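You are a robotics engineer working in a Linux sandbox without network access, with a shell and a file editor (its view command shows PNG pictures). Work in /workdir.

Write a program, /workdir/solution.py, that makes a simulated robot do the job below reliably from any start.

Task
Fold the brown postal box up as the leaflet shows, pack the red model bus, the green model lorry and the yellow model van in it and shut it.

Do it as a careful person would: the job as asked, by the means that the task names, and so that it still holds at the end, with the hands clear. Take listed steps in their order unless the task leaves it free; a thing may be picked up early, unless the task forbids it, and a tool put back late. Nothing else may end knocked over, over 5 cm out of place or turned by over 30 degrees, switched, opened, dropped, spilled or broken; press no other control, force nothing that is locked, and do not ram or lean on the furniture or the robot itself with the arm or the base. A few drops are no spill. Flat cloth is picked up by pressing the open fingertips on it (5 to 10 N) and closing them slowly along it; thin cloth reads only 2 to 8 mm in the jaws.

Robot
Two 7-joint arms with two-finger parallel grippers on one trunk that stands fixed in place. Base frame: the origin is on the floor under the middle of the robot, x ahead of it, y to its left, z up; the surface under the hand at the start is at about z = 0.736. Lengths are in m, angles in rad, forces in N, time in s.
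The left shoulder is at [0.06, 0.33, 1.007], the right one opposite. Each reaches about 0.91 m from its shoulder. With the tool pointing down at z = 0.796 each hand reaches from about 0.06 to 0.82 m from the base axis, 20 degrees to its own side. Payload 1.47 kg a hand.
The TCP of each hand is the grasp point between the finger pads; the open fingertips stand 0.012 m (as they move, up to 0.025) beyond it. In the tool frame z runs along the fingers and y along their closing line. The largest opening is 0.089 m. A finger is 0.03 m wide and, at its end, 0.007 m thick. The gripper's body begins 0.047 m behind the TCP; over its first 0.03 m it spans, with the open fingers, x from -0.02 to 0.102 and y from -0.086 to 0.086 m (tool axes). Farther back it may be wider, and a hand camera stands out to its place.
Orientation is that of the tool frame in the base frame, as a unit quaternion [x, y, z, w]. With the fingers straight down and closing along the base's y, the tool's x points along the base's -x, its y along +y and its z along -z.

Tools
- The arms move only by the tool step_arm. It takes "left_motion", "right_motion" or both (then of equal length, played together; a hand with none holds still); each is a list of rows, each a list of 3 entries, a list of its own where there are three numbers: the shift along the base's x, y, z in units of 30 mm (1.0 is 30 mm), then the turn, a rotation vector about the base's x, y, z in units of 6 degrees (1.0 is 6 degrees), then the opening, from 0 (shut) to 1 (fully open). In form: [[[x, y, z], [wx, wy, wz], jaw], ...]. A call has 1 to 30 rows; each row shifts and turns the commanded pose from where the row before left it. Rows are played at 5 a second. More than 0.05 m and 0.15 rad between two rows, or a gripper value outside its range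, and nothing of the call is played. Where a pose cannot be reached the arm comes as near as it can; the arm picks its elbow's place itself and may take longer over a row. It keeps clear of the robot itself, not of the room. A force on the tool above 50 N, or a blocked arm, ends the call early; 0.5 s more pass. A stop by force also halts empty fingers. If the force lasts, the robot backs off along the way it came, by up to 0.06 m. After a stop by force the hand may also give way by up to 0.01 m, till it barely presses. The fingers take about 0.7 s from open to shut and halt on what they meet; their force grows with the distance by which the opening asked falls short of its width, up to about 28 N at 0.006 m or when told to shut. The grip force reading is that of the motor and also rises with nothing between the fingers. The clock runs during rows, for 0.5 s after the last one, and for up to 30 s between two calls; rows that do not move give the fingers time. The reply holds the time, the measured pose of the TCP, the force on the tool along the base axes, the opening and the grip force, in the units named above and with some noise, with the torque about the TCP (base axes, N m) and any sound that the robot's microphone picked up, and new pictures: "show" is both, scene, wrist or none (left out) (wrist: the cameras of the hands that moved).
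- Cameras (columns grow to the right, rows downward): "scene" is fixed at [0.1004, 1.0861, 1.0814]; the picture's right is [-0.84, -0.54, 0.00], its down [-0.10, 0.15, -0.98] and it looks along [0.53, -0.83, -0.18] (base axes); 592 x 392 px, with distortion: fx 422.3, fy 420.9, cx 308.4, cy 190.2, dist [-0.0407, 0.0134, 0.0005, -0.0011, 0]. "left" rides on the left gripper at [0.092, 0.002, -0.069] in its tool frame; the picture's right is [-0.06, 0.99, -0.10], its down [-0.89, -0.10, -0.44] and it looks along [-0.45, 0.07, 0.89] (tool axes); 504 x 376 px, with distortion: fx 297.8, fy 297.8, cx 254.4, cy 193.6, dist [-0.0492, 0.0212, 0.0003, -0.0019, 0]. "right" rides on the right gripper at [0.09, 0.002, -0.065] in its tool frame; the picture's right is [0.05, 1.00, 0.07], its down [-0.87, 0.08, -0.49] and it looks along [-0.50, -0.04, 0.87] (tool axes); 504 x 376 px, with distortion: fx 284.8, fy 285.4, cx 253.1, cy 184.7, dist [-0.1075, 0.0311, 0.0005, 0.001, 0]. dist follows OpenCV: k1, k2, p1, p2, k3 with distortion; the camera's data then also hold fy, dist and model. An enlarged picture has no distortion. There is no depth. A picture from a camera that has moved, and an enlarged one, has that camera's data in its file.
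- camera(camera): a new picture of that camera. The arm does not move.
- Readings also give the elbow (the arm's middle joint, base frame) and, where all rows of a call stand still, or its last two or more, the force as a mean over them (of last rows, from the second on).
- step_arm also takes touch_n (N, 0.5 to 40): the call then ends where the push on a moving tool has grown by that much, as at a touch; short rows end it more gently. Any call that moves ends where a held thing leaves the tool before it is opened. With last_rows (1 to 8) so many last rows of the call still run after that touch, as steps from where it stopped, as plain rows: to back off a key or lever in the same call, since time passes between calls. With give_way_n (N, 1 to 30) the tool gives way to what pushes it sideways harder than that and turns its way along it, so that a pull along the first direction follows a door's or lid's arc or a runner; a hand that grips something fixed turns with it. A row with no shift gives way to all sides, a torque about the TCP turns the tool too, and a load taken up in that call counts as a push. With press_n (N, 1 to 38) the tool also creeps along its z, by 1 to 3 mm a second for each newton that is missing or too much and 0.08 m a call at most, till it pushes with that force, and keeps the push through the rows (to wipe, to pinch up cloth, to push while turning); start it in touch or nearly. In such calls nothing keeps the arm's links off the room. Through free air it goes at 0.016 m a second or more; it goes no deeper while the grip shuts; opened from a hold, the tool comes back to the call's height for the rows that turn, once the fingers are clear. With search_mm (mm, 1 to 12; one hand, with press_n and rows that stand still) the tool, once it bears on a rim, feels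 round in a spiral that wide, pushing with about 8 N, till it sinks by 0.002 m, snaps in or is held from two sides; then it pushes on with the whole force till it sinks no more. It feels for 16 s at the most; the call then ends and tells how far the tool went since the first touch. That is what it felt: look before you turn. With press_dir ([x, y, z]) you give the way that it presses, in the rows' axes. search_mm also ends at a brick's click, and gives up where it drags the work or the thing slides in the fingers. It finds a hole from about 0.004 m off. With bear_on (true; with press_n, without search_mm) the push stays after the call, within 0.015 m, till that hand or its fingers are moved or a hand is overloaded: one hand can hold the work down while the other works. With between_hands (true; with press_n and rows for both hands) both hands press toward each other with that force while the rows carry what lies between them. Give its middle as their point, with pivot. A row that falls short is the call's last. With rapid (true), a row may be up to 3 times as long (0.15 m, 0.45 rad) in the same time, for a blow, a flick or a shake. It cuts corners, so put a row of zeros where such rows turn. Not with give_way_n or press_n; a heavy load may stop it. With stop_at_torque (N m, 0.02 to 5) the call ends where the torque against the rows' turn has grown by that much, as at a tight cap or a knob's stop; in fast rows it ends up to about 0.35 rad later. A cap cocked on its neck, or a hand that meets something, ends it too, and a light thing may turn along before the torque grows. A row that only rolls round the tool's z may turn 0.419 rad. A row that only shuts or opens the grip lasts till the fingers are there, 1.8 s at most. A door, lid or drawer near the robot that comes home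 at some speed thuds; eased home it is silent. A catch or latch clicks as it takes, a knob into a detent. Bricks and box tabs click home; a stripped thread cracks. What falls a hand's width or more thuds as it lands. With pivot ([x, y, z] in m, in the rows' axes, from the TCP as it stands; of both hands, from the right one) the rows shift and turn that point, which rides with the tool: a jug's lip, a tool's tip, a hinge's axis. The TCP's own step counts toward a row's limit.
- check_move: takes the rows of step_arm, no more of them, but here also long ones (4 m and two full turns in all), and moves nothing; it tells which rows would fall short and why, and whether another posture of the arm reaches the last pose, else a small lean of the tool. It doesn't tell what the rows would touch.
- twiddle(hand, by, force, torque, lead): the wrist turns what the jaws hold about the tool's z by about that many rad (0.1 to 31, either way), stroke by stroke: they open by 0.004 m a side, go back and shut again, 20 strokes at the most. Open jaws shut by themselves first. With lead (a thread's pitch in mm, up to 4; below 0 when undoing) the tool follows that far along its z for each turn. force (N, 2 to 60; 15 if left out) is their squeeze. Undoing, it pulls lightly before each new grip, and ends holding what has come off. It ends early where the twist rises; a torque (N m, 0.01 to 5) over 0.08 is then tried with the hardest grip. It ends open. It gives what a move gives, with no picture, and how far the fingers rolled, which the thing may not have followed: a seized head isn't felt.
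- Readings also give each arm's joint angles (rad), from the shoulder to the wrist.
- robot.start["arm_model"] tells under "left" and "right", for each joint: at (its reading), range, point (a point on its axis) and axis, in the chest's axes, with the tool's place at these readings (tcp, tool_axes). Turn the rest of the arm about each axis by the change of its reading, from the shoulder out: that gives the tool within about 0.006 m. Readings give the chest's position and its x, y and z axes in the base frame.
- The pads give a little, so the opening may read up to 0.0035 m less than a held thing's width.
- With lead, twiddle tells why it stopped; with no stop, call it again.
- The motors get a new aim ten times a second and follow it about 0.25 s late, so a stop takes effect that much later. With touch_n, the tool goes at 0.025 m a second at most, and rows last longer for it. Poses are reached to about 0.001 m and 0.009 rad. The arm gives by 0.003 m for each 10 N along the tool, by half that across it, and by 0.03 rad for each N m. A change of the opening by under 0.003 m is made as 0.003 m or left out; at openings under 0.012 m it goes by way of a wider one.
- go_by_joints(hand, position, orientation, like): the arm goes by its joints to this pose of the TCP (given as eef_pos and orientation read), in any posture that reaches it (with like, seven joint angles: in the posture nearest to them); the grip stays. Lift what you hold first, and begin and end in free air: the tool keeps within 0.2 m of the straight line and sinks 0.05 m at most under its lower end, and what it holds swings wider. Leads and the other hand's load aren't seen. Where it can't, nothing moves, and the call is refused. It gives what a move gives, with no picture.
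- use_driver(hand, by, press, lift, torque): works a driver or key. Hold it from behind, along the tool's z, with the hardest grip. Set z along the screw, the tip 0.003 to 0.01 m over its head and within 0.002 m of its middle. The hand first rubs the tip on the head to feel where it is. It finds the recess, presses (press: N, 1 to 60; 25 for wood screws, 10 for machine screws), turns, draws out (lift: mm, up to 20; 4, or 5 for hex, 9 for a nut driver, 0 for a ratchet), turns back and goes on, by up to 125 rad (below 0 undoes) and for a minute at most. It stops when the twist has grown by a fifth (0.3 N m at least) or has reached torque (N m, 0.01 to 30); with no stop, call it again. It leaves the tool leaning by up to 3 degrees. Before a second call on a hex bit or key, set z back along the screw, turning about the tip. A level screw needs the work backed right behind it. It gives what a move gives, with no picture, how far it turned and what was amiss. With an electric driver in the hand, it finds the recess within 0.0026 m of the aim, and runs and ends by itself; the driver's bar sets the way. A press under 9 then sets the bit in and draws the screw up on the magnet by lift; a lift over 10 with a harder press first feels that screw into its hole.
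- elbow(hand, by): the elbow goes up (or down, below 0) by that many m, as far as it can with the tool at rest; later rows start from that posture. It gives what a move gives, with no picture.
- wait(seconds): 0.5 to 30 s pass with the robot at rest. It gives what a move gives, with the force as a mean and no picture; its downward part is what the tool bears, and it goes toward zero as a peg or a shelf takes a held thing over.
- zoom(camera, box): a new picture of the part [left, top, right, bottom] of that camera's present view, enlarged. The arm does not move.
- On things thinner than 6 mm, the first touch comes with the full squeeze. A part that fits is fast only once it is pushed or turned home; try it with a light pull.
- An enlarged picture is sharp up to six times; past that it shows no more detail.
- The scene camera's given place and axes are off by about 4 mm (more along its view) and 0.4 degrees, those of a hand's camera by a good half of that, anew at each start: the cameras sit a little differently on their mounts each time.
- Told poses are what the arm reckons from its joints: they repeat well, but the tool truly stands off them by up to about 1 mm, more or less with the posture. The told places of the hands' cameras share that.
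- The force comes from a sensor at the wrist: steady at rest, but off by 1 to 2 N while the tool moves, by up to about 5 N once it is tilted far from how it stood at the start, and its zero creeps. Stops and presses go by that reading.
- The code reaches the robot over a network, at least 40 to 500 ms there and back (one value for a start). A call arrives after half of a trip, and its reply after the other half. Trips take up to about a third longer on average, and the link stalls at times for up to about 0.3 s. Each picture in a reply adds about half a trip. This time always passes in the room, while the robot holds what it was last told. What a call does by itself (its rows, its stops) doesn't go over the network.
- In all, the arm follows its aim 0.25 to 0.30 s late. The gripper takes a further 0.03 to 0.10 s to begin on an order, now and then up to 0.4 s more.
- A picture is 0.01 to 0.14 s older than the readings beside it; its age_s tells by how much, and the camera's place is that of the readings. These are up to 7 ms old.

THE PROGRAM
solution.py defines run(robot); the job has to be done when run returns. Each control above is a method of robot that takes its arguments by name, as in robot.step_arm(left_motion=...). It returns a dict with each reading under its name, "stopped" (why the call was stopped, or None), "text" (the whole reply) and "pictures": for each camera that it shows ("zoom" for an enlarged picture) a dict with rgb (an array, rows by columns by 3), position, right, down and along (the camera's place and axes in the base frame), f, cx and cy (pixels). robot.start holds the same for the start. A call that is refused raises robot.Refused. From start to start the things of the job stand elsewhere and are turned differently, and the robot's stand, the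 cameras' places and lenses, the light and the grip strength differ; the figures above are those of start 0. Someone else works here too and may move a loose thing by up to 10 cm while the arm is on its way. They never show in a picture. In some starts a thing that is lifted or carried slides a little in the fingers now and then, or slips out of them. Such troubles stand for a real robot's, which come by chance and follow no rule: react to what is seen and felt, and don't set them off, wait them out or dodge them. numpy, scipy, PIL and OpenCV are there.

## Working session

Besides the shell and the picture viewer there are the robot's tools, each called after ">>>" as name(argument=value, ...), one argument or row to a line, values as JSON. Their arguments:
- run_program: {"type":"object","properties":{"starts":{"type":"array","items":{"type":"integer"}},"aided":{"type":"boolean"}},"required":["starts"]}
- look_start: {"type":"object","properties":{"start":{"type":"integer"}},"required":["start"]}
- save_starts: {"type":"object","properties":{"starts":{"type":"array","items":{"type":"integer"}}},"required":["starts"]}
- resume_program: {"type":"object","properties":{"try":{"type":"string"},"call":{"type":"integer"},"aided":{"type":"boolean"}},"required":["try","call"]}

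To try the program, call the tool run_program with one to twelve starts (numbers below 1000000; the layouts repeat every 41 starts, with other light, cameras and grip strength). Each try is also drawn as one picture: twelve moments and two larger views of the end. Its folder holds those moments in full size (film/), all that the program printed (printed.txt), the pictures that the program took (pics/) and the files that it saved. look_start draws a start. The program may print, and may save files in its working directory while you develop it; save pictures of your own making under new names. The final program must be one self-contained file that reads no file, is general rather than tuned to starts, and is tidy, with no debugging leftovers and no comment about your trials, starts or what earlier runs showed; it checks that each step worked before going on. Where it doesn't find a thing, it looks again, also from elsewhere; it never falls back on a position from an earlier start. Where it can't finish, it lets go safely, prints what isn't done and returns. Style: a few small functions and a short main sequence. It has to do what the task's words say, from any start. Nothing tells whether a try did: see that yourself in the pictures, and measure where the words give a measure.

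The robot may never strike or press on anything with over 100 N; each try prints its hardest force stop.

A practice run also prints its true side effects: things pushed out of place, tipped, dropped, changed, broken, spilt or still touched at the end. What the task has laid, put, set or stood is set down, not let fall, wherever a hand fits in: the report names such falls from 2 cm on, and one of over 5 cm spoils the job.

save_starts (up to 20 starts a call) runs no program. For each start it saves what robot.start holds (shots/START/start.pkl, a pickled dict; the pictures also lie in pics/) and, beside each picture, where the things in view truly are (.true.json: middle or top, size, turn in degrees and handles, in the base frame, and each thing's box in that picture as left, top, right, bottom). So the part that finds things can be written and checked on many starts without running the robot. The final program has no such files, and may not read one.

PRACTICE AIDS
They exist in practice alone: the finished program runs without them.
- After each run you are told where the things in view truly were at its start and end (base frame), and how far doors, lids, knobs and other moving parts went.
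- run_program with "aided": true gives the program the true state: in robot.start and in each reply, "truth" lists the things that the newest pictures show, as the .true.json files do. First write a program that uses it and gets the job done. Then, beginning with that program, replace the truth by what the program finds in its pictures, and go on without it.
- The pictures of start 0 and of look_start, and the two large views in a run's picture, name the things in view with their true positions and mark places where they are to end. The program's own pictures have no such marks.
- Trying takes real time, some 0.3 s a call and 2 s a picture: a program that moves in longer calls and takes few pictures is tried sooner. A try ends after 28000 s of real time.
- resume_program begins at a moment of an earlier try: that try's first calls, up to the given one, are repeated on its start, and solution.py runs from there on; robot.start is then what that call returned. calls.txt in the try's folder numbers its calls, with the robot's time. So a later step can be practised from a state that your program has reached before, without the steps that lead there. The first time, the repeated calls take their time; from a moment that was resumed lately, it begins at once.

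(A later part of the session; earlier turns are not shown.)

```bash
cd /workdir && cat src/a_head.py src/b_arms.py src/c_box.py
```

```text
"""Folds the postal box, packs the three models in it and shuts it.

Lengths are in mm and angles in degrees. The box's frame lies on the table under the middle of its
floor, with X toward the lid and Y to the left. A hand's pose is [x, y, z, yaw, lean x, lean y, gap]:
the point between its fingertips, its turn, the way its wrist leans, and its opening.
"""
import re
from collections import namedtuple
from contextlib import suppress
from itertools import product

import cv2
import numpy as np
from scipy import ndimage
from scipy.optimize import least_squares
from scipy.spatial.transform import Rotation

SIDE = {'left': 1, 'right': -1}
OTHER = {'left': 'right', 'right': 'left'}
SHOULDER = {hand: np.array([60, 330 * s]) for hand, s in SIDE.items()}
FULL_GAP = 88.8


class Failed(Exception):
    """A step did not work."""


def require(condition, message):
    if not condition:
        raise Failed(message)


def cos_sin(angle):
    return np.cos(np.radians(angle)), np.sin(np.radians(angle))


def turned(xy, angle):
    """Plane vectors turned about the vertical; vectors and angles broadcast."""
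    (c, s), (x, y) = cos_sin(angle), np.moveaxis(np.asarray(xy, float), -1, 0)
    return np.stack([c * x - s * y, s * x + c * y], -1)


# ---------------------------------------------------------------- the arms

def tool_axes(pose):
    lean = Rotation.from_rotvec([-pose[5], pose[4], 0], degrees=True)
    return (lean * Rotation.from_euler('z', pose[3], degrees=True)).as_matrix() * [-1, 1, -1]


def finger_reach(pose):
    """From the TCP to the fingertips, which swing on links."""
    return tool_axes(pose)[:, 2] * (np.sqrt(55 ** 2 - (pose[6] / 2 - 9) ** 2) - 30.2)


def give(hand, xy):
    """How many mm the arm gives for each newton with which it presses down there."""
    return np.linalg.norm(xy - SHOULDER[hand]) / 1100


def shifted(pose, xy=(0, 0), z=0):
    return pose + [*xy, z, 0, 0, 0, 0]


def with_gap(pose, gap):
    return np.append(pose[:6], gap)


def no_lower(pose, z):
    return shifted(pose, z=max(z - pose[2], 0))


class Arms:
    """Moves the hands through poses and keeps the newest readings."""

    def __init__(self, robot):
        self.robot, self.last = robot, robot.start
        self.aim = {hand: np.zeros(7) for hand in SIDE}
        self.aim = {hand: self.measured(hand) for hand in SIDE}
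        self.mounts = {hand: np.zeros(6) for hand in SIDE}
        self.pressing, self.clicks = set(), 0

    def measured(self, hand):
        axes = Rotation.from_quat(self.last[f'{hand}_orientation']).as_matrix()
        up = -axes[:, 2]
        lean = up[:2] * np.degrees(np.arccos(min(up[2], 1))) / max(np.hypot(*up[:2]), 1e-9)
        pose = np.array([0, 0, 0, self.aim[hand][3], *lean, self.last[f'{hand}_width'] * 1000])
        rest = tool_axes(pose).T @ axes
        pose[3] -= np.degrees(np.arctan2(rest[1, 0], rest[0, 0]))
        pose[:3] = np.array(self.last[f'{hand}_eef_pos']) * 1000 + finger_reach(pose)
        return pose

    def force(self, hand):
        return np.array(self.last[f'{hand}_ft_force'])

    def aim_here(self, hand):
        pose = self.measured(hand)
        aim = with_gap(pose, self.aim[hand][6])
        aim[:3] += finger_reach(aim) - finger_reach(pose)
        self.aim[hand] = aim

    def row(self, hand, pose):
        old, self.aim[hand] = self.aim[hand], pose
        shift = pose[:3] - finger_reach(pose) - old[:3] + finger_reach(old)
        turn = Rotation.from_matrix(tool_axes(pose) @ tool_axes(old).T).as_rotvec(degrees=True)
        return [(shift / 30).tolist(), (turn / 6).tolist(), float(np.clip(pose[6] / FULL_GAP, 0, 1))]

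    def in_steps(self, ways, step):
        legs = max(map(len, ways.values()))
        corners = np.array([[self.aim[hand], *way, *[way[-1]] * (legs - len(way))] for hand, way in ways.items()])
        runs = []
        for a, b in zip(corners.swapaxes(0, 1), corners.swapaxes(0, 1)[1:]):
            shift, turn, gap = (np.linalg.norm(part, axis=1).max() for part in np.split(b - a, (3, 6), 1))
            runs.append(np.linspace(a, b, int(np.ceil(max(1, shift / step, turn / 7.5, gap / min(20, 2 * step)))) + 1)[1:])
        return np.concatenate(runs)

    def move(self, ways, step=30, **options):
        """Takes the hands together through their poses, step mm a row. Returns False if a touch ended it."""
        poses = self.in_steps(ways, step)
        for _ in range(len(poses) // 30 + 5):
            rows = {f'{hand}_motion': [self.row(hand, pose) for pose in poses[:30, i]] for i, hand in enumerate(ways)}
            self.last = self.robot.step_arm(**rows, **options)
            self.clicks += str(self.last.get('heard')).count('click')
            stop, done = self.last['stopped'], 30
            if stop or 'out of reach' in self.last['text']:
                short = max(np.linalg.norm((self.measured(hand) - self.aim[hand])[:3]) for hand in ways)
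                for hand in SIDE if stop else ways:
                    self.aim_here(hand)
                require(stop or short < 15, 'a pose is out of reach')
            if stop and 'as much as was asked' in stop:
                return False
            if stop:
                require('left the tool' in stop, stop)
                done = int(re.search(r'\d+', stop).group()) - 1
            poses = poses[done:]
            if not len(poses):
                return True
        raise Failed('the arms keep stopping')

    def go(self, hand, *way, **options):
        return self.move({hand: way}, **options)

    def press(self, hand, force, xy=(0, 0), rows=3):
        """Presses straight down, and goes on pressing until the hand is moved."""
        self.go(hand, *[shifted(self.aim[hand], xy)] * rows, press_n=force, press_dir=[0, 0, -1], bear_on=True)
        self.pressing.add(hand)

    def ease_off(self, hand):
        pose = self.measured(hand)
        pose[[2, 6]] = self.aim[hand][[2, 6]]
        self.pressing.discard(hand)
        self.go(hand, shifted(pose, z=14), shifted(pose, z=30), step=8)
        self.aim_here(hand)

    def hop(self, z, goals):
        """Takes the hands up to the height z and across to above their goals."""
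        for hand in self.pressing & set(goals):
            self.ease_off(hand)
        starts, ends = ({hand: no_lower(pose, z) for hand, pose in poses.items()} for poses in (self.aim, {**self.aim, **goals}))
        # The wrists turn at whichever end the hands are farther apart, so that their cameras clear each other.
        close, apart = sorted((starts, ends), key=lambda poses: np.linalg.norm((poses['left'] - poses['right'])[:2]))
        self.move({hand: [starts[hand], np.where(np.arange(7) == 3, close[hand], apart[hand]), ends[hand]] for hand in goals})

    def let_go(self):
        """Opens each hand a little and lifts it clear."""
        for hand in SIDE:
            self.aim_here(hand)
            loose = with_gap(self.aim[hand], max(self.aim[hand][6], 40))
            with suppress(Failed, self.robot.Refused):
                self.go(hand, loose, loose, no_lower(loose, 960), step=15)

    def untwist(self, hand, pose):
        """Goes to the pose in the arm's plain posture, in which the wrist can turn a full round outward."""
        x, y = pose[:2] - SHOULDER[hand]
        swing = -SIDE[hand] * np.arctan2(y, x)
        self.last = self.robot.go_by_joints(
            hand=hand, position=((pose[:3] - finger_reach(pose)) / 1000).tolist(),
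            orientation=Rotation.from_matrix(tool_axes(pose)).as_quat().tolist(),
            like=[swing, -.1, 0, 2, 0, 1.3, swing + np.radians(SIDE[hand] * pose[3] - 180)])
        self.aim[hand] = pose

    def wait(self, seconds):
        self.last = self.robot.wait(seconds=seconds)

    def pictures(self, hands=SIDE):
        return [Picture(hand, self.robot.camera(camera=hand)['pictures'][hand]) for hand in hands]


# ---------------------------------------------------------------- the box

def both_ways(*left_half):
    return [*left_half, *((x, -y) for x, y in reversed(left_half))]


def box_pattern():
    """For each panel: the panel it hangs on, its crease's point nearest the origin, its flat outline."""
    panels = {
        'floor': (None, None, both_ways((-71.5, 86.5), (71.5, 86.5))),
        'front wall': ('floor', (-71.5, 0), both_ways((-71.5, 88), (-122.5, 88))),
        'wall top': ('front wall', (-122.5, 0), both_ways((-122.5, 88), (-129.5, 83.5))),
        'inner wall': ('wall top', (-129.5, 0), both_ways((-129.5, 83.5), (-177, 80.5), (-177, 65), (-180, 63), (-180, 31), (-177, 29))),
        'back wall': ('floor', (71.5, 0), both_ways((71.5, 86.5), (122.6, 86.5))),
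        'lid': ('back wall', (122.6, 0), both_ways((122.6, 83), (255.7, 83))),
        'flap': ('lid', (255.7, 0), both_ways((255.7, 77), (298, 65.5))),
    }
    side = np.array([(-68.2, 86.5), (-68.2, 137), (68.2, 137), (68.2, 86.5)])
    ear = np.array([(68.2, 89.5), (68.2, 135.3), (107, 135.3), (127, 125.5), (127, 89.5)])
    wing = np.array([(129, 82), (135, 95), (147, 107), (164.5, 119), (177, 124.5), (233, 124.5), (248, 82)])
    for name, s in SIDE.items():
        panels[f'{name} side'] = ('floor', (0, s * 86.5), side * (1, s))
        panels[f'{name} front ear'] = (f'{name} side', (-68.2, 0), ear * (-1, s))
        panels[f'{name} back ear'] = (f'{name} side', (68.2, 0), ear * (1, s))
        panels[f'{name} wing'] = ('lid', (0, s * 82), wing * (1, s))
    return panels


PANELS = box_pattern()


class Frame(dict):
    """A place on the table: x, y, z and yaw."""

    def point(self, local):
        local = np.asarray(local, float)
        return np.concatenate([turned(local[..., :2], self['yaw']), local[..., 2:]], -1) + [self[k] for k in 'xyz']

    def pose(self, local, yaw=0, lean=(0, 0), gap=0, pad=None):
        """A hand's pose. With pad, the fingertip on that side is at the point, not the middle of the gap."""
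        pose = np.array([*self.point(local), yaw + self['yaw'], *turned(lean, self['yaw']), gap])
        if pad is not None:
            across = tool_axes(pose)[:, 1]
            pose[:3] -= across * gap / 2 * np.sign(across[:2] @ turned(pad, self['yaw']))
        return pose


class Box(Frame):
    """The box's place and, under each panel's name, the angle of its crease."""

    def folded(self, name, points):
        """Where points of the flat panel (z = 0 in the middle of the card) are now, in the base frame."""
        while PANELS[name][0]:
            hinge = np.array([*PANELS[name][1], 0.])
            axis = np.cross(hinge, [0, 0, 1]) / np.linalg.norm(hinge)
            points = Rotation.from_rotvec(axis * self[name], degrees=True).apply(points - hinge) + hinge
            name = PANELS[name][0]
        return self.point(points + [0, 0, 1.5])

    def face(self, name, eye):
        """The flat outline of the panel's face that is turned to the eye."""
        origin, above = self.folded(name, np.array([[0., 0, 0], [0, 0, 1]]))
        return np.insert(np.array(PANELS[name][2], float), 2, np.copysign(1.5, (eye - origin) @ (above - origin)), 1)

    def faces(self, eye):
        return [self.folded(name, self.face(name, eye)) for name in PANELS]

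    def clear_height(self):
        """A height at which the fingertips pass over the box and the things beside it."""
        return max(self['z'] + 50, np.vstack(self.faces(0))[:, 2].max()) + 40
```

```bash
cd /workdir && cat src/d_see.py src/e_map.py src/f_plan.py src/g_look.py
```

```text
# ---------------------------------------------------------------- seeing

CELL = 4
MAP = np.stack(np.meshgrid(np.arange(100, 960, CELL), np.arange(-560, 720, CELL), indexing='ij'), -1)


def filled(shape, polygons):
    mask = np.zeros(shape[:2], np.uint8)
    for polygon in polygons:
        cv2.fillPoly(mask, [np.round(np.clip(polygon, -4000, 4000) * 8).astype(np.int32)], 1, shift=3)
    return mask


def sample(image, pixels, outside=0.):
    pixels = np.asarray(pixels, np.float32)
    return cv2.remap(image.astype(np.float32), pixels[..., 0], pixels[..., 1], cv2.INTER_LINEAR, borderValue=[outside] * 3)


class Picture:
    """A hand camera's picture. card is +1 where it is brown, -1 where it is not and 0 where it is black."""

    def __init__(self, hand, data):
        self.hand, self.data = hand, data
        self.eye = np.array(data['position']) * 1000
        self.axes = np.array([data['right'], data['down'], data['along']])
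        self.rgb = cv2.GaussianBlur(np.asarray(data['rgb'], np.float32), (0, 0), .8)
        red, blue = self.rgb[..., 0], self.rgb[..., 2]
        self.warmth = (red - blue) / (red + blue + 10)
        self.card = np.clip((self.warmth - .14) / .05, -1, 1) * (self.rgb.max(2) > 36)

    def project(self, points, mount=np.zeros(6)):
        """Pixels of base-frame points; mount is the camera's shift and turn from its told place."""
        seen = ((points - self.eye) @ self.axes.T - mount[:3]) @ Rotation.from_rotvec(mount[3:], degrees=True).as_matrix()
        x, y = np.moveaxis(seen[..., :2] / np.maximum(seen[..., 2:], 5), -1, 0)
        k1, k2, p1, p2 = self.data.get('dist', np.zeros(4))[:4]
        r2 = np.minimum(x * x + y * y, 2)
        gain = 1 + k1 * r2 + k2 * r2 ** 2 + 2 * (p1 * y + p2 * x) * (r2 < 2)
        return np.stack([self.data['cx'] + self.data['f'] * (x * gain + p2 * r2),
                         self.data['cy'] + self.data.get('fy', self.data['f']) * (y * gain + p1 * r2)], -1)

    def from_above(self, image, z, grid=MAP, mount=np.zeros(6)):
        return sample(image, self.project(np.insert(grid.astype(float), 2, z, -1), mount))


def search_box(box, pictures, yaws):
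    """Puts the box where its silhouette best covers the brown in the pictures."""
    maps = [np.pad(p.from_above(p.card, box['z']), 80) for p in pictures]
    here, best = np.array([box['x'], box['y']]), (-np.inf,)
    for yaw in yaws:
        score = 0
        for picture, brown in zip(pictures, maps):
            eye = picture.eye
            shadows = [eye[:2] + (f[:, :2] - eye[:2]) * (eye[2] - box['z']) / (eye[2] - f[:, 2:])
                       for f in Box(box, yaw=yaw).faces(eye)]
            inside = filled((161, 161), [(s - here)[:, ::-1] / CELL + 80 for s in shadows]).astype(np.float32)
            score = score + cv2.matchTemplate(brown, 2 * inside - cv2.dilate(inside, np.ones((11, 11))), cv2.TM_CCORR)
        best = max(best, (score.max(), *MAP[np.unravel_index(score.argmax(), score.shape)], yaw))
    box['x'], box['y'], box['yaw'] = best[1:]


def match_outline(box, picture, mount, reach):
    """Points of the box's silhouette and, across it, where the card is seen to end; also how many were sought."""
    mask = filled(picture.card.shape, [picture.project(f, mount) for f in box.faces(picture.eye)])
    steps = np.arange(-reach - 3, reach + 3.1, .5)
    matches, sought = [], 0
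    for name in PANELS:
        corners = box.face(name, picture.eye)
        runs = [np.linspace(a, b, int(np.linalg.norm(b - a) / 5) + 2) for a, b in zip(corners, np.roll(corners, -1, 0))]
        ends = np.stack([np.vstack([r[:-1] for r in runs]), np.vstack([r[1:] for r in runs])])
        a, b = (picture.project(box.folded(name, e), mount) for e in ends)
        at, normal = (a + b) / 2, turned(b - a, 90) / (np.linalg.norm(b - a, axis=1, keepdims=True) + 1e-9)
        behind, ahead = sample(mask, [at - 2.5 * normal, at + 2.5 * normal], np.nan)
        normal *= np.where(behind > ahead, 1, -1)[:, None]
        lines = at[:, None] + steps[:, None] * normal[:, None]
        rgb, warmth = sample(picture.rgb, lines, np.nan), sample(picture.warmth, lines)
        free = (abs(behind - ahead) > .9) & (sample(mask, lines[:, steps > 3]).max(1) < .5)
        free &= (rgb[:, [0, -1]].max(2).min(1) > 36) & np.isfinite(rgb).all((1, 2))
        fall = -ndimage.gaussian_filter1d(np.nan_to_num(rgb[..., 0] - rgb[..., 2]), 1.5, order=1)
        peak, row = fall[:, 6:-6].argmax(1) + 6, np.arange(len(at))
        found = free & (warmth[row, peak - 6] - warmth[row, peak + 6] > .1)
        sought += free.sum()
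        if found.any():
            matches.append((picture, name, ends.mean(0)[found], lines[row, peak][found], normal[found]))
    return matches, sought


def fit_box(box, mounts, pictures, loose, mount_play=0):
    """Fits the entries of box named in loose (name: how far off it may be) to the card's outline.

    With mount_play the cameras' mounts are fitted too. Returns the share of the outline that agrees.
    """
    first = np.array([box[k] for k in loose] + [v for h in SIDE for v in mounts[h] if mount_play], float)
    spread = np.array(list(loose.values()) + ([3, 3, 3, .3, .3, .3] * 2 if mount_play else []), float)

    def misses(change):
        values = first + change * spread
        box.update(zip(loose, values))
        mounts.update(zip(SIDE, values[len(loose):].reshape(-1, 6)))
        return np.concatenate([((p.project(box.folded(name, points), mounts[p.hand]) - seen) * normal).sum(1)
                               for p, name, points, seen, normal in matches] + [2 * change])

    change = np.zeros(len(first))
    for reach in (12, 6, 4):
        found = [match_outline(box, p, mounts[p.hand], reach) for p in pictures]
        matches = [m for f in found for m in f[0]]
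        change = least_squares(misses, change, loss='cauchy', f_scale=reach / 5, max_nfev=8).x
    return (abs(misses(change)[:-len(change)]) < 2).sum() / max(sum(f[1] for f in found), 40)


def front_edge(steps, views):
    """The line x = a + b y, farthest from the robot, along which the views agree that the shade steps."""
    offsets, slopes, y = np.arange(130, 470, 2), np.arange(-.2, .2, .005), np.arange(-320, 480, CELL)
    x = offsets[:, None, None] + slopes[:, None] * y
    cells = (np.stack(np.broadcast_arrays(y, x), -1).reshape(-1, len(y), 2) - MAP[0, 0, ::-1]) / CELL
    support = (sample(steps, cells).sum(1) / (sample(views, cells).sum(1) + 60)).reshape(x.shape[:2])
    best = support.max(1)
    row = np.flatnonzero((best == ndimage.maximum_filter1d(best, 15)) & (best > .6 * best.max()))[-1]
    return offsets[row], slopes[support[row].argmax()]


def map_table(box, pictures):
    """Finds the table's front edge and whatever stands on it: what most views show as brown or sharp."""
    marks = steps = views = 0
    for hand in SIDE:
        own = [p for p in pictures if p.hand == hand]
        fingers = ndimage.binary_dilation(np.max([p.rgb.max(2) for p in own], 0) < 60, iterations=8)
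        for p in own:
            view = ndimage.binary_erosion(p.from_above(~fingers, box['z']) > .99, iterations=2) * 1
            shade = p.from_above(np.log(cv2.GaussianBlur(p.rgb, (0, 0), 1) + 20), box['z'])
            along, across = (abs(ndimage.gaussian_filter(shade, (.7, .7, 0), o)).max(2) for o in ((1, 0, 0), (0, 1, 0)))
            sharp = ndimage.white_tophat(np.hypot(along, across), 5)
            marks += view * ((sharp > .04) | (p.from_above(p.warmth, box['z']) > .22))
            steps += view * np.minimum(sharp / .02, 1) * (along > 2 * across)
            views += view
    blank = filled(MAP.shape, [(f[:, :2] - MAP[0, 0])[:, ::-1] / CELL for f in box.faces(pictures[0].eye)])
    beside = ~ndimage.binary_dilation(blank, iterations=3)
    edge = front_edge(steps * beside, views * beside)
    taken = (2 * marks > views) & beside & (MAP[..., 0] > edge[0] + edge[1] * MAP[..., 1] + 14)
    areas = ndimage.label(ndimage.distance_transform_edt(~taken, CELL) > 40)[0]
    free = ndimage.distance_transform_edt(areas != np.median(areas[blank > 0]), CELL) < 40
    return Table(edge, ndimage.distance_transform_edt(free, CELL) - ndimage.distance_transform_edt(~free, CELL))


# ---------------------------------------------------------------- where to work

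class Table:
    def __init__(self, edge, room):
        self.edge, self.room = edge, room

    def depth(self, xy):
        """How far points are behind the front edge."""
        return xy[..., 0] - self.edge[0] - self.edge[1] * xy[..., 1]

    def clearance(self, xy):
        return ndimage.map_coordinates(self.room, np.moveaxis((xy - MAP[0, 0]) / CELL, -1, 0), order=1, mode='nearest')


def around(*left_half):
    """Points on and in a symmetrical outline."""
    corners = np.array(both_ways(*left_half), float)
    rim = np.vstack([np.linspace(a, b, int(np.linalg.norm(b - a) / 25) + 1, endpoint=False)
                     for a, b in zip(corners, np.roll(corners, -1, 0))])
    return np.vstack([rim, (rim[::3] + rim.mean(0)) / 2])


def placed(places, points):
    """Box-frame points in the base frame, for each place [x, y, yaw]."""
    return places[..., None, :2] + turned(points, places[..., None, 2])


BLANK = around((-180, 82), (-127, 126), (-107, 137), (107, 137), (233, 125), (298, 66))
TRAY = around((-73, 88), (130, 88), (177, 125), (233, 125), (298, 66))

# For each stage: the card's outline, further room for the hands, the farthest and nearest places of
# each wrist, and the X that must be on the table.
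Stage = namedtuple('Stage', 'outline room left right supported')
SIDES = Stage(BLANK, around((-140, 168), (140, 168)), [(-90, 60), (-60, 145), (90, 90)], [(84, -80)], -90)
FRONT = Stage(TRAY, around((-200, 30), (-180, 88), (-73, 88)), [(-215, 38), (-215, -10)], [(66, -111)], -132)
WINGS = Stage(TRAY, around((180, 145), (230, 145)), [(205, 107), (30, 86)], [(205, -107)], -40)
BACK = Stage(TRAY, around((298, 30), (320, 30)), [(340, 0), (30, 86)], [(-70, -55)], -50)
SHUT = Stage(TRAY * (.8, .8), around((-73, 130), (73, 130)), [(-165, 0), (200, 0)], [(185, -95), (0, 42)], -60)
MIDDLE = (59, 0)


def overreach(hand, wrists, nearest=255):
    distance = np.linalg.norm(wrists - SHOULDER[hand], axis=-1)
    return np.maximum(distance - 705, nearest - distance).max(-1)


def turning_overreach(middles):
    return np.max([overreach(hand, middles[..., None, :] + [(-55, 135 * s), (55, 135 * s)], 280) for hand, s in SIDE.items()], 0)


def strain(table, stage, places):
    """How badly each place suits the stage: about 1.4 for each mm that it falls short, and below 0 with some to spare."""
    faults = [6 - table.clearance(placed(places, np.vstack([stage.outline, stage.room]))).min(-1),
              overreach('left', placed(places, stage.left)), overreach('right', placed(places, stage.right)),
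              -table.depth(placed(places, [(stage.supported, 0)]))[..., 0], 3 * (abs(places[..., 2]) - 26)]
    if stage is FRONT:
        # A finger can't get at the inner wall's end if that lies right on the table's edge.
        faults.append(9 - abs(table.depth(placed(places, [(-178, -10)]))[..., 0]))
    short = np.max(faults, 0)
    return np.maximum(short, 0) + .4 * np.maximum(short, -15) + .3 * abs(places[..., 2])


def best_place(table, stage, now):
    places = np.stack(np.meshgrid(np.arange(340, 640, 4), np.arange(-60, 300, 8), np.arange(-21, 22, 3)), -1).reshape(-1, 3)
    return places[(strain(table, stage, places) + .01 * np.linalg.norm(places[:, :2] - now[:2], axis=1)).argmin()]


def turning_spot(table, now, goal):
    """Where to turn the blank about its middle, so that it brushes nothing on its way to the goal."""
    start, end = placed(np.array([now, goal]), [MIDDLE])[:, 0]
    spots = np.stack(np.meshgrid(np.arange(380, 700, 12), np.arange(-100, 400, 12)), -1).reshape(-1, 1, 2)
    first, turn, last = (np.clip(np.linspace(0, 3, 37) - k, 0, 1)[:, None] for k in range(3))
    xy = start + first * (spots - start) + last * (end - spots)
    card = xy[..., None, :] + turned(BLANK - MIDDLE, now[2] + turn * (goal[2] - now[2]))
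    costs = (np.maximum(15 - table.clearance(card).min(-1), 0) ** 2 + .1 * np.maximum(-table.depth(card).min(-1), 0)).mean(1)
    costs += .01 * np.linalg.norm(np.diff(xy, axis=1), axis=2).sum(1)
    costs += 100 * np.maximum(np.maximum(turning_overreach(spots) + 35, 110 - table.depth(spots)), 0)[:, 0]
    return spots[costs.argmin(), 0]


# ---------------------------------------------------------------- finding the box and making room

def place_of(box):
    return np.array([box['x'], box['y'], box['yaw']])


def parked(hand):
    return np.array([345, 80 + 380 * SIDE[hand], 1000, 180 * SIDE[hand], 0, 0, FULL_GAP])


def survey(arms):
    """Looks all round, finds the flat blank, feels its height, calibrates the cameras on it and maps the table."""
    for y in (20, 70, -20):
        views = [{hand: [np.array([430 + 70 * cos_sin(yaw)[0], y + 200 * s, 1015, yaw * s, 0, 0, FULL_GAP])] * 2
                  for hand, s in SIDE.items()} for yaw in (0, 90, 180, 270)]
        pictures = []
        for hand in sorted(SIDE, key=lambda hand: SIDE[hand] * arms.aim[hand][1]):
            arms.untwist(hand, views[0][hand][0])
        for view in views:
            arms.move(view)
            pictures += arms.pictures()
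        box = Box(dict.fromkeys(PANELS, 0), x=480, y=100, z=740, yaw=0)
        search_box(box, pictures, range(-180, 180, 4))
        if fit_box(box, arms.mounts, pictures, dict(x=20, y=20, z=20, yaw=5)) < .3:
            continue
        arms.hop(box.clear_height(), {'left': box.pose([0, 0, 20], 180 - box['yaw']), 'right': parked('right')})
        arms.go('left', box.pose([0, 0, 20], 180 - box['yaw']))
        require(not arms.go('left', shifted(arms.aim['left'], z=-36), step=2, touch_n=3), 'the table is not felt')
        box['z'] = arms.measured('left')[2] - 3
        arms.go('left', shifted(arms.aim['left'], z=100), parked('left'))
        if fit_box(box, arms.mounts, pictures, dict(x=20, y=20, yaw=5), mount_play=True) > .8:
            return box, map_table(box, pictures)
    raise Failed('the flat box is not found')


def look(arms, box, angles=()):
    """Finds the box from above, also if it was moved, and measures the creases that should have come to these angles."""
    for aside in (0, 60, -60):
        x, y = np.clip(box.point([40, 0, 0])[:2], (420, -30), (520, 150)) + (aside / 2, aside)
        view = {hand: np.array([x, y + 120 * s, box['z'] + 240, 270 * s, 0, 0, FULL_GAP]) for hand, s in SIDE.items()}
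        arms.hop(box.clear_height(), view)
        for hand in SIDE:
            if abs(arms.last[f'{hand}_joint angles'][2]) > 1:
                arms.untwist(hand, view[hand])
        pictures = arms.pictures()
        for search in (False, True):
            fits = []
            for share in (1, .5, 0) if angles else (1,):
                guess = Box(box, **{panel: box[panel] + share * (angles[panel] - box[panel]) for panel in angles})
                if search:
                    search_box(guess, pictures, box['yaw'] + np.arange(-72, 73, 4))
                fits.append((fit_box(guess, arms.mounts, pictures, dict(dict.fromkeys(angles, 20), x=10, y=10, yaw=4)), guess))
            agreed, guess = max(fits, key=lambda fit: fit[0])
            if agreed > .7:
                box.update(guess)
                return pictures
    raise Failed('the box is not found')


def approach(arms, box, goals):
    """Takes the hands over the box and, if it is still in its place, down to their goals."""
    arms.hop(box.clear_height(), goals)
    guess = Box(box)
    agreed = fit_box(guess, arms.mounts, arms.pictures(), dict(x=2, y=2, yaw=.7))
    require(agreed > .3 and abs(place_of(guess) - place_of(box)).max() < 5, 'the box has been moved')
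    arms.move({hand: [goal] for hand, goal in goals.items()})


def slide_blank(arms, box, to, turn):
    """Presses shut fingers on the flat blank and takes its middle toward a point; two hands can also turn it."""
    middle = box.point([*MIDDLE, 0])[:2]
    sides = SIDE
    if turning_overreach(np.array([middle, to])).max() > 0:
        sides, turn = {min(SIDE, key=lambda hand: overreach(hand, np.array([middle, to]))): 0}, 0
    ways = {hand: [] for hand in sides}
    for hand, share in product(sides, np.linspace(0, 1.15, 7)):  # The card lags behind the fingers.
        xy = middle + share * (to - middle) + turned((0, 100 * sides[hand]), (share - .575) * 1.2 * turn)
        ways[hand].append(np.array([*xy, box['z'] + 4 - 10 * give(hand, xy), 270 * SIDE[hand], 0, 6 * sides[hand], 0]))
    approach(arms, box, {hand: shifted(ways[hand][0], z=16) if hand in ways else parked(hand) for hand in SIDE})
    arms.move({hand: [way[0], *way, way[-1], shifted(way[-1], z=20)] for hand, way in ways.items()}, step=7)


def place_blank(arms, box, table):
    """Slides the flat blank to where both hands reach it and nothing is in their way."""
    goal = best_place(table, SIDES, place_of(box))
    spot = turning_spot(table, place_of(box), goal)
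    for _ in range(12):
        if strain(table, SIDES, place_of(box)) < strain(table, SIDES, goal) + 7:
            break
        turn = goal[2] - box['yaw']
        if abs(turn) < 12:
            slide_blank(arms, box, placed(goal, [MIDDLE])[0], turn)
        else:
            arrived = np.linalg.norm(box.point([*MIDDLE, 0])[:2] - spot) < 40
            slide_blank(arms, box, spot, np.clip(turn, -48, 48) * arrived)
        look(arms, box)
    require(strain(table, SIDES, place_of(box)) < 40, 'the blank does not slide to where it can be folded')


def place_tray(arms, box, table, stage):
    """Takes the tray by a side wall to a place that suits the stage."""
    goal = best_place(table, stage, place_of(box))
    if strain(table, stage, place_of(box)) < strain(table, stage, goal) + 5:
        return
    way = [Frame(x=x, y=y, z=box['z'], yaw=yaw).pose([30, 86, 34], 180) for x, y, yaw in np.linspace(place_of(box), goal, 5)]
    start, end = with_gap(way[0], 36), with_gap(way[-1], 36)
    approach(arms, box, {'left': start, 'right': parked('right')})
    arms.go('left', way[0], way[0], *way, way[-1], end, end, step=10)
    box['x'], box['y'], box['yaw'] = goal
    look(arms, box)
```

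```bash
cd /workdir && cat src/h_fold.py src/i_pack.py src/j_shut.py src/z_main.py
```

```text
# ---------------------------------------------------------------- folding

class Crease:
    """Poses for a hand that closes across a panel's crease, at the given place along it."""

    def __init__(self, box, panel, along):
        hinge = np.array(PANELS[panel][1], float)
        self.box, self.panel, self.out = box, panel, np.sign(hinge)
        self.point = np.where(hinge, hinge, along)
        self.hand, self.yaw = 'right' if hinge[1] < 0 else 'left', 180 * self.out[1] or 270

    def at(self, out, z, lean=6, gap=44):
        """The outer fingertip stands that far outside the crease, and the hand leans outward."""
        return self.box.pose([*(self.point + self.out * out), z], self.yaw, self.out * lean, gap, self.out)

    def holder(self):
        """Where the other hand holds the card down meanwhile."""
        x, y = self.out
        if y:
            return self.box.pose([.95 * self.point[0], -y * 34, 18], -y * 270, (0, -y * 16), 60)
        return self.box.pose([42, -15, 18], -270, (3, -19), 30) if x < 0 else self.box.pose([-30, -5, 18], -15, (-8, -10))


def set_about(arms, crease, start):
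    """Brings the working hand to its start while the other pins the card, braced against its push."""
    box, hand = crease.box, OTHER[crease.hand]
    if hand in arms.pressing:
        arms.go(crease.hand, start, step=12)
        return
    approach(arms, box, {crease.hand: start, hand: crease.holder()})
    touch = shifted(arms.aim[hand], z=-11)
    arms.go(hand, touch, shifted(touch, (SHOULDER[hand] - touch[:2]) / 90, -26 * give(hand, touch[:2])), step=5)
    for _ in range(2):
        arms.press(hand, 28, .6 * (arms.force(hand)[:2] + turned(4 * crease.out, box['yaw'])))


def prise_up(arms, crease, length):
    """Presses a fingertip against the flat panel's edge and lifts it far enough that it stays ajar."""
    hand, depth = crease.hand, 9
    arms.aim_here(hand)
    arms.go(hand, *(crease.at(length + out, z) for out, z in ((7, 1), (2, 1), (2, -1), (2, -1), (-depth, -1))), step=4)
    for _ in range(2):
        missing = 12 - arms.force(hand) @ [*turned(crease.out, crease.box['yaw']), -.4]
        if missing > 1.5:
            depth += min(missing, 4)
            arms.go(hand, crease.at(length - depth, -1), step=3)
    arms.go(hand, *(crease.at((length - depth) * c + s, 1 + (length - 4) * s - c) for c, s in map(cos_sin, range(5, 56, 5))), step=7)
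    arms.go(hand, crease.at(length + 4, .7 * length, 12), crease.at(length + 4, 2, 12), step=10)


def overfold(arms, crease, length, angle):
    """Pushes a panel of that length round its crease to the angle, holds it there and lets it spring back."""
    def arc(turn):
        c, s = cos_sin(turn)
        return crease.at((length - 10) * c + 1.5 * s, 2 + (length - 10) * s - c,
                         np.interp(turn, [20, 150], [12, 28]), np.interp(turn, [60, 130], [44, 24]))

    now = crease.box[crease.panel]
    set_about(arms, crease, crease.at(length * cos_sin(now)[0] + 9, 15))
    if now < 14:
        prise_up(arms, crease, length)
    require(arms.go(crease.hand, *map(arc, np.linspace(max(now - 25, 0), angle, 20)), step=7, touch_n=35), f'the {crease.panel} jams')
    arms.wait(5)
    arms.go(crease.hand, arc(125), crease.at(0, length - 10, 15, 30), crease.at(30, length - 5, 6, 60), step=10)


def fold_side(arms, box, hand):
    overfold(arms, Crease(box, f'{hand} side', 0), 50.5, 158)


def fold_ears(arms, box, hand):
    """Sweeps each ear inward with the inner finger and pinches it against its side."""
    def finger(end, x, y, gap, pad=-1):
        return box.pose([end * x, s * y, 11], s * 180, (-end * 14 * (x > 95), 0), gap, (0, s * pad))

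    s = SIDE[hand]
    set_about(arms, Crease(box, f'{hand} side', 0), shifted(finger(-1, 120, 138, 14), z=65))
    for end in (-1, 1):
        arms.hop(box['z'] + 75, {hand: finger(end, 120, 138, 14)})
        arms.go(hand, finger(end, 120, 138, 14))
        sweep = [finger(end, 84.2 + 42 * c, 86.5 - 42 * n + 8 * max(c, 0), min(62, 104 - 72 * c))
                 for c, n in map(cos_sin, (0, 30, 60, 90, 110, 130))]
        arms.go(hand, *sweep, *[finger(end, 46, 88, 17, 1)] * 2, step=9)
        arms.go(hand, finger(end, 90, 112, 88, 1), step=12)


def fold_inner_wall(arms, box):
    overfold(arms, Crease(box, 'inner wall', -10), 47.5, 155)


def carry_up(arms, crease, length, lean):
    """Grips the upright panel that stands that far from the crease, and takes it round a quarter turn."""
    def carried(turn):
        (c, s), (lean_c, lean_s) = cos_sin(turn), cos_sin(lean * turn / 90)
        return crease.at(length * c - 23 * lean_s, 1.5 + 23 * lean_c + (length - .5) * s, -lean * turn / 90, 0)

    set_about(arms, crease, crease.at(length + 30, 22, 6, 60))
    arms.go('left', carried(0), carried(0), step=8)
    require(arms.measured('left')[6] > 1, f'there is no grip to raise the {crease.panel} by')
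    arms.go('left', *map(carried, np.linspace(5, 89, 16)), step=20)


def raise_front_wall(arms, box):
    crease = Crease(box, 'front wall', 10)
    carry_up(arms, crease, 57, 18)
    arms.go('left', crease.at(10, 80, -10, 50), crease.at(50, 70, 10, 80), step=12)


def lock_inner_wall(arms, box):
    """Rolls the inner wall down over the ears and pinches it home while the other hand presses from above."""
    crease, top = Crease(box, 'front wall', 38), box.pose([-66, -55, 58], -180, (0, -20))
    set_about(arms, crease, crease.at(53, 36, 20, 80))
    arms.clicks = 0
    roll = ((32, 38, 22, 80), (16, 47, 30, 80), (3.5, 51, 38, 80), (3, 51, 38, 48), (2.5, 48, 12, 44), (2.5, 37, 2, 42), (2.5, 27, 2, 36))
    arms.go('left', *(crease.at(*pose) for pose in roll), step=7)
    arms.go('left', crease.at(2, 21, 2, 24), *[crease.at(1.5, 16, 0, 12)] * 2, step=4)
    for _ in range(3):
        arms.hop(box['z'] + 85, {'right': top})
        arms.go('right', top, step=6)
        arms.press('right', 12, rows=6)
        arms.go('left', *[crease.at(-3.5, 13, 0, 0)] * 2, step=4)
        arms.press('right', 35, rows=10)
        arms.go('left', *[crease.at(18, 16, 0, 50)] * 4, step=8)
        if arms.clicks >= 2:
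            return
    raise Failed('the tabs do not click home')


def fold_wing(arms, box, hand):
    overfold(arms, Crease(box, f'{hand} wing', 205), 42.5, 168)


def fold_flap(arms, box):
    overfold(arms, Crease(box, 'flap', 0), 42.3, 140)


def raise_back_wall(arms, box):
    crease = Crease(box, 'back wall', 0)
    carry_up(arms, crease, 184.2, 30)
    arms.wait(4)
    arms.go('left', crease.at(20, 210, -10, 60), crease.at(40, 240, 0, 60), step=12)


# ---------------------------------------------------------------- packing

def redness(rgb):
    return (rgb[..., 0] - rgb[..., 1]) / (rgb[..., 0] + 20) - .42


def yellowness(rgb):
    return (rgb[..., :2].min(-1) - rgb[..., 2]) / (rgb.max(-1) + 20) - .38


def paleness(rgb):
    """Above 0 where the colour is pale and even."""
    slope = np.max([ndimage.gaussian_gradient_magnitude(np.log(rgb[..., i] + 20), .7) for i in (0, 2)], 0)
    return np.where((rgb.min(-1) > .55 * rgb.max(-1)) & (rgb.max(-1) > 50), .12 - 3 * slope, -1)


# For each model: what marks out its roof, that roof's length, and its Y in the box.
MODELS = {'bus': (redness, 73, 42), 'lorry': (paleness, 43, 0), 'van': (yellowness, 58, -42)}


def roofs(mark, length):
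    """Middle and direction of the marked patches that have a roof's shape, the likeliest first."""
    patches = []
    for level in (-.06, -.03, 0, .03, .06, .09):
        mask = cv2.morphologyEx((mark > level).astype(np.uint8), cv2.MORPH_OPEN, np.ones((3, 3)))
        for contour in cv2.findContours(mask, cv2.RETR_LIST, cv2.CHAIN_APPROX_SIMPLE)[0]:
            middle, (a, b), yaw = cv2.minAreaRect(contour)
            if abs(max(a, b) - length) < 14 and 14 < min(a, b) < 37:
                likeness = -cv2.contourArea(contour, True) / (a * b) - abs(min(a, b) - 22) / 60 - abs(max(a, b) - length) / 150
                patches.append((likeness, middle, yaw + 90 * (b > a)))
    return [(np.array(middle), yaw) for likeness, middle, yaw in sorted(patches, reverse=True) if likeness > .5]


def is_cab(rgb, spot):
    red, green, blue = np.moveaxis(sample(rgb, spot + np.stack(np.meshgrid(range(-10, 11), range(-10, 11)), -1)), -1, 0)
    return ((green > 1.22 * red + 2) & (green > 1.03 * blue + 1)).mean() > .1


def see_model(picture, mount, name, z):
    """The place of a model that stands at the height z, or None. The lorry is a pale box behind a green cab."""
    corner = picture.eye[:2] - 190
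    rgb = picture.from_above(picture.rgb, z + 22, corner + np.stack(np.meshgrid(range(380), range(380)), -1), mount)
    mark, length, _ = MODELS[name]
    for (middle, yaw), end in product(roofs(mark(rgb), length), (1, -1)):
        ahead = turned((end, 0), yaw) * (name == 'lorry')
        if name != 'lorry' or is_cab(rgb, middle + 34 * ahead):
            return Frame(zip('xy', corner + middle + 11 * ahead), z=z, yaw=yaw)


def find_models(arms, box, names):
    """Looks down from one spot after another until some of these models are seen."""
    for x, y in ((470, -170), (400, -80), (560, -90), (400, -250), (560, -250), (box['x'], min(box['y'], 110))):
        view = np.array([x, y + 50, box['z'] + 185, -270, 0, 20, FULL_GAP])
        arms.hop(box.clear_height(), {'left': parked('left'), 'right': view})
        picture, = arms.pictures(['right'])
        seen = {name: see_model(picture, arms.mounts['right'], name, box['z'] + 9) for name in names}
        if any(seen.values()):
            return {name: place for name, place in seen.items() if place}
    raise Failed(f'the {" and the ".join(names)} cannot be found')


def elbow_room(places, name):
    """How far the fingers are from the other models' middle lines when they take this one."""
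    fingers = places[name].point(list(product((-16, 0, 16), (-26, 26), [0])))
    lines = [places[other].point([(x, 0, 0) for x in range(-25, 26, 5)]) for other in places if other != name]
    return min([np.linalg.norm(fingers[:, None] - line, axis=2).min() for line in lines], default=0)


def over_model(box, place):
    """The pose above a model, that way round in which the hand's camera has most room."""
    def room(yaw):
        camera = place.point([0, 0, 0])[:2] + turned((-95, 0), yaw)
        return min(np.linalg.norm(camera - box.point([170, 0, 0])[:2]) - 150, camera[1] + 400, camera[0] - 230)

    yaw = max(place['yaw'] % -180 + np.array([0, -180]), key=lambda yaw: room(yaw) - 1000 * (yaw < -310))
    return place.pose([0, 0, 100], yaw - place['yaw'], gap=40)


def pick(arms, box, name, place):
    arms.hop(box.clear_height(), {'right': over_model(box, place)})
    arms.go('right', over_model(box, place))
    near = see_model(arms.pictures(['right'])[0], arms.mounts['right'], name, place['z']) or place
    shift, turn = np.split(place_of(near) - place_of(place), [2])
    require(np.linalg.norm(shift) < 15, f'the {name} has been moved')
    above = arms.aim['right'] + [*shift, -68, (turn[0] + 90) % 180 - 90, 0, 0, 0]
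    arms.go('right', above, step=20)
    arms.go('right', shifted(above, z=-44), step=3, touch_n=4)
    require(arms.aim['right'][2] < box['z'] + 16, f'something is in the way beside the {name}')
    grip = shifted(arms.aim['right'], z=4)
    arms.go('right', grip, *[with_gap(grip, 14)] * 2, shifted(with_gap(grip, 14), z=65), step=10)


def set_down(arms, box, name):
    """Carries the model in over the side wall and lowers it until the floor takes it."""
    def berth(z, y=MODELS[name][2]):
        return box.pose([2, y, z], -180, gap=14)

    for way in ([berth(78, -170)], [berth(78), berth(36)]):
        require(arms.measured('right')[6] > 17, f'the {name} is not in the grip')
        arms.go('right', *way, step=20)
    arms.go('right', berth(1), step=3, touch_n=3)
    held, down = arms.measured('right')[6] > 17, with_gap(arms.aim['right'], 37)
    arms.go('right', down, down, shifted(down, z=60), step=10)
    require(held, f'the {name} has slipped out')


def pack(arms, box):
    left = list(MODELS)
    for _ in range(12):
        places = find_models(arms, box, left)
        name = max(places, key=lambda name: elbow_room(places, name))
        try:
            pick(arms, box, name, places[name])
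            set_down(arms, box, name)
            left.remove(name)
        except Failed as trouble:
            print(f'Trying again: {trouble}.')
        if not left:
            return
    raise Failed(f'the {" and the ".join(left)} cannot be packed')


# ---------------------------------------------------------------- shutting

def on_lid(box, angle, reach, lean=0, gap=84):
    """The outer fingertip lies on the lid, that far from its crease, with the back wall upright."""
    c, s = cos_sin(angle)
    return Crease(box, 'back wall', 0).at(1.5 * c - reach * s, 52.6 + reach * c + 1.5 * s, lean, gap)


def on_flap(box, angle, flap, depth):
    """As on_lid, while the other fingertip holds the flap at its angle, that far down its face."""
    c, s = cos_sin(flap)
    along, down = 49 + depth * c + 1.5 * s, 1.5 + depth * s - 1.5 * c
    return on_lid(box, angle, 84, 90 - angle - np.degrees(np.arctan2(down, along)), np.hypot(along, down))


def swing_lid_over(arms, box):
    """Pushes the lid up and forward from behind while the other hand holds the front wall down."""
    def behind(turn, out=1.5):
        c, s = cos_sin(turn)
        return Crease(box, 'back wall', 0).at(184.2 * c + out, 184.2 * s - np.interp(turn, [55, 90], [11, 24]), 0, 84)

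    def holder(x, y, z):
        return box.pose([x, y, z], -180, (-5, -27))

    now = box['back wall'] + .72 * box['lid']
    approach(arms, box, {'left': behind(now, 22), 'right': holder(-68, -62, 72)})
    arms.go('right', holder(-68, -62, 56), step=5)
    arms.press('right', 15)
    arms.go('left', *map(behind, np.linspace(now, 90, 12)), *(on_lid(box, angle, 108) for angle in (8, 16, 24, 30)), step=18)
    arms.pressing.clear()
    arms.go('right', holder(-68, -68, 64), holder(-68, -110, 70), step=8)
    arms.aim_here('right')
    arms.go('right', holder(-60, -170, 95))
    arms.go('left', on_lid(box, 40, 106), on_lid(box, 48, 102), step=8)


def shut(arms, box):
    """Brings the lid over, tucks the flap in and presses the lid down while the other hand backs the box."""
    def backer(x, y, z):
        return box.pose([x, y, z], -180, (20, -20))

    swing_lid_over(arms, box)
    box.update(zip('xy', box.point([-5, 0, 0])))  # Once it is let go, the push on the lid slides the box.
    arms.go('left', on_lid(box, 55, 90, 12), on_lid(box, 58, 84, 24, 80), step=8)
    arms.go('right', backer(130, -150, 80), backer(125, 0, 50))
    arms.go('right', backer(86.5, 0, 38), step=8)
    tuck = ((58, 45, 28), (58, 65, 28), (58, 85, 28), (60, 108, 28), (68, 108, 28), (76, 107, 27), (80, 100, 20))
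    home = [on_lid(box, 84, 84, 0, 60), on_lid(box, 87, 85, 10, 60), on_lid(box, 92, 90, 10, 60)]
    if arms.go('left', *(on_flap(box, *pose) for pose in tuck), *home, step=5, touch_n=20):
        arms.wait(5)
    arms.go('left', shifted(with_gap(arms.aim['left'], 70), z=35), step=5)
    arms.go('right', backer(125, 0, 50), backer(130, -150, 80), step=15)


# ---------------------------------------------------------------- the job

def work(arms, box, step, creases, *args, watch=True):
    """Does a step, and repeats it until the creases are seen within their (angle, slack).

    A step that isn't watched is trusted if it felt right, and the hands stay where they are for the next.
    """
    angles = {panel: angle for panel, (angle, _) in creases.items()}
    for _ in range(3):
        try:
            step(arms, box, *args)
            if not watch:
                return box.update(angles)
        except Failed as trouble:
            print(f'Looking again: {trouble}.')
        look(arms, box, angles)
        if all(abs(box[panel] - angle) < slack for panel, (angle, slack) in creases.items()):
            return
    raise Failed(f'the {next(iter(creases))} does not stay folded')


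def fold_box(arms, box, table):
    place_blank(arms, box, table)
    for hand in SIDE:
        work(arms, box, fold_side, {f'{hand} side': (87, 9), f'{hand} front ear': (-20, 60), f'{hand} back ear': (-20, 60)}, hand)
    for hand in SIDE:
        work(arms, box, fold_ears, {f'{hand} front ear': (83, 20), f'{hand} back ear': (83, 20)}, hand)
    place_tray(arms, box, table, FRONT)
    work(arms, box, fold_inner_wall, {'inner wall': (85, 25)})
    work(arms, box, raise_front_wall, {'front wall': (41, 15), 'inner wall': (65, 25)}, watch=False)
    work(arms, box, lock_inner_wall, {'front wall': (90, 10), 'wall top': (88, 60), 'inner wall': (92, 60)})
    place_tray(arms, box, table, WINGS)
    for hand in SIDE:
        work(arms, box, fold_wing, {f'{hand} wing': (97, 12)}, hand)
    place_tray(arms, box, table, BACK)
    work(arms, box, fold_flap, {'flap': (75, 25)})
    work(arms, box, raise_back_wall, {'back wall': (35, 15), 'flap': (62, 25)})


def run(robot):
    arms, to_do = Arms(robot), 'folding, packing and shutting the box'
    try:
        box, table = survey(arms)
        fold_box(arms, box, table)
        to_do = 'packing and shutting the box'
        place_tray(arms, box, table, SHUT)
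        pack(arms, box)
        to_do = 'shutting the box'
        look(arms, box, {'back wall': box['back wall']})
        work(arms, box, shut, {'lid': (92, 7), 'back wall': (88, 7), 'flap': (88, 15)})
    except (Failed, robot.Refused) as trouble:
        print(f'Not done: {to_do}, because {trouble}.')
        arms.let_go()
```

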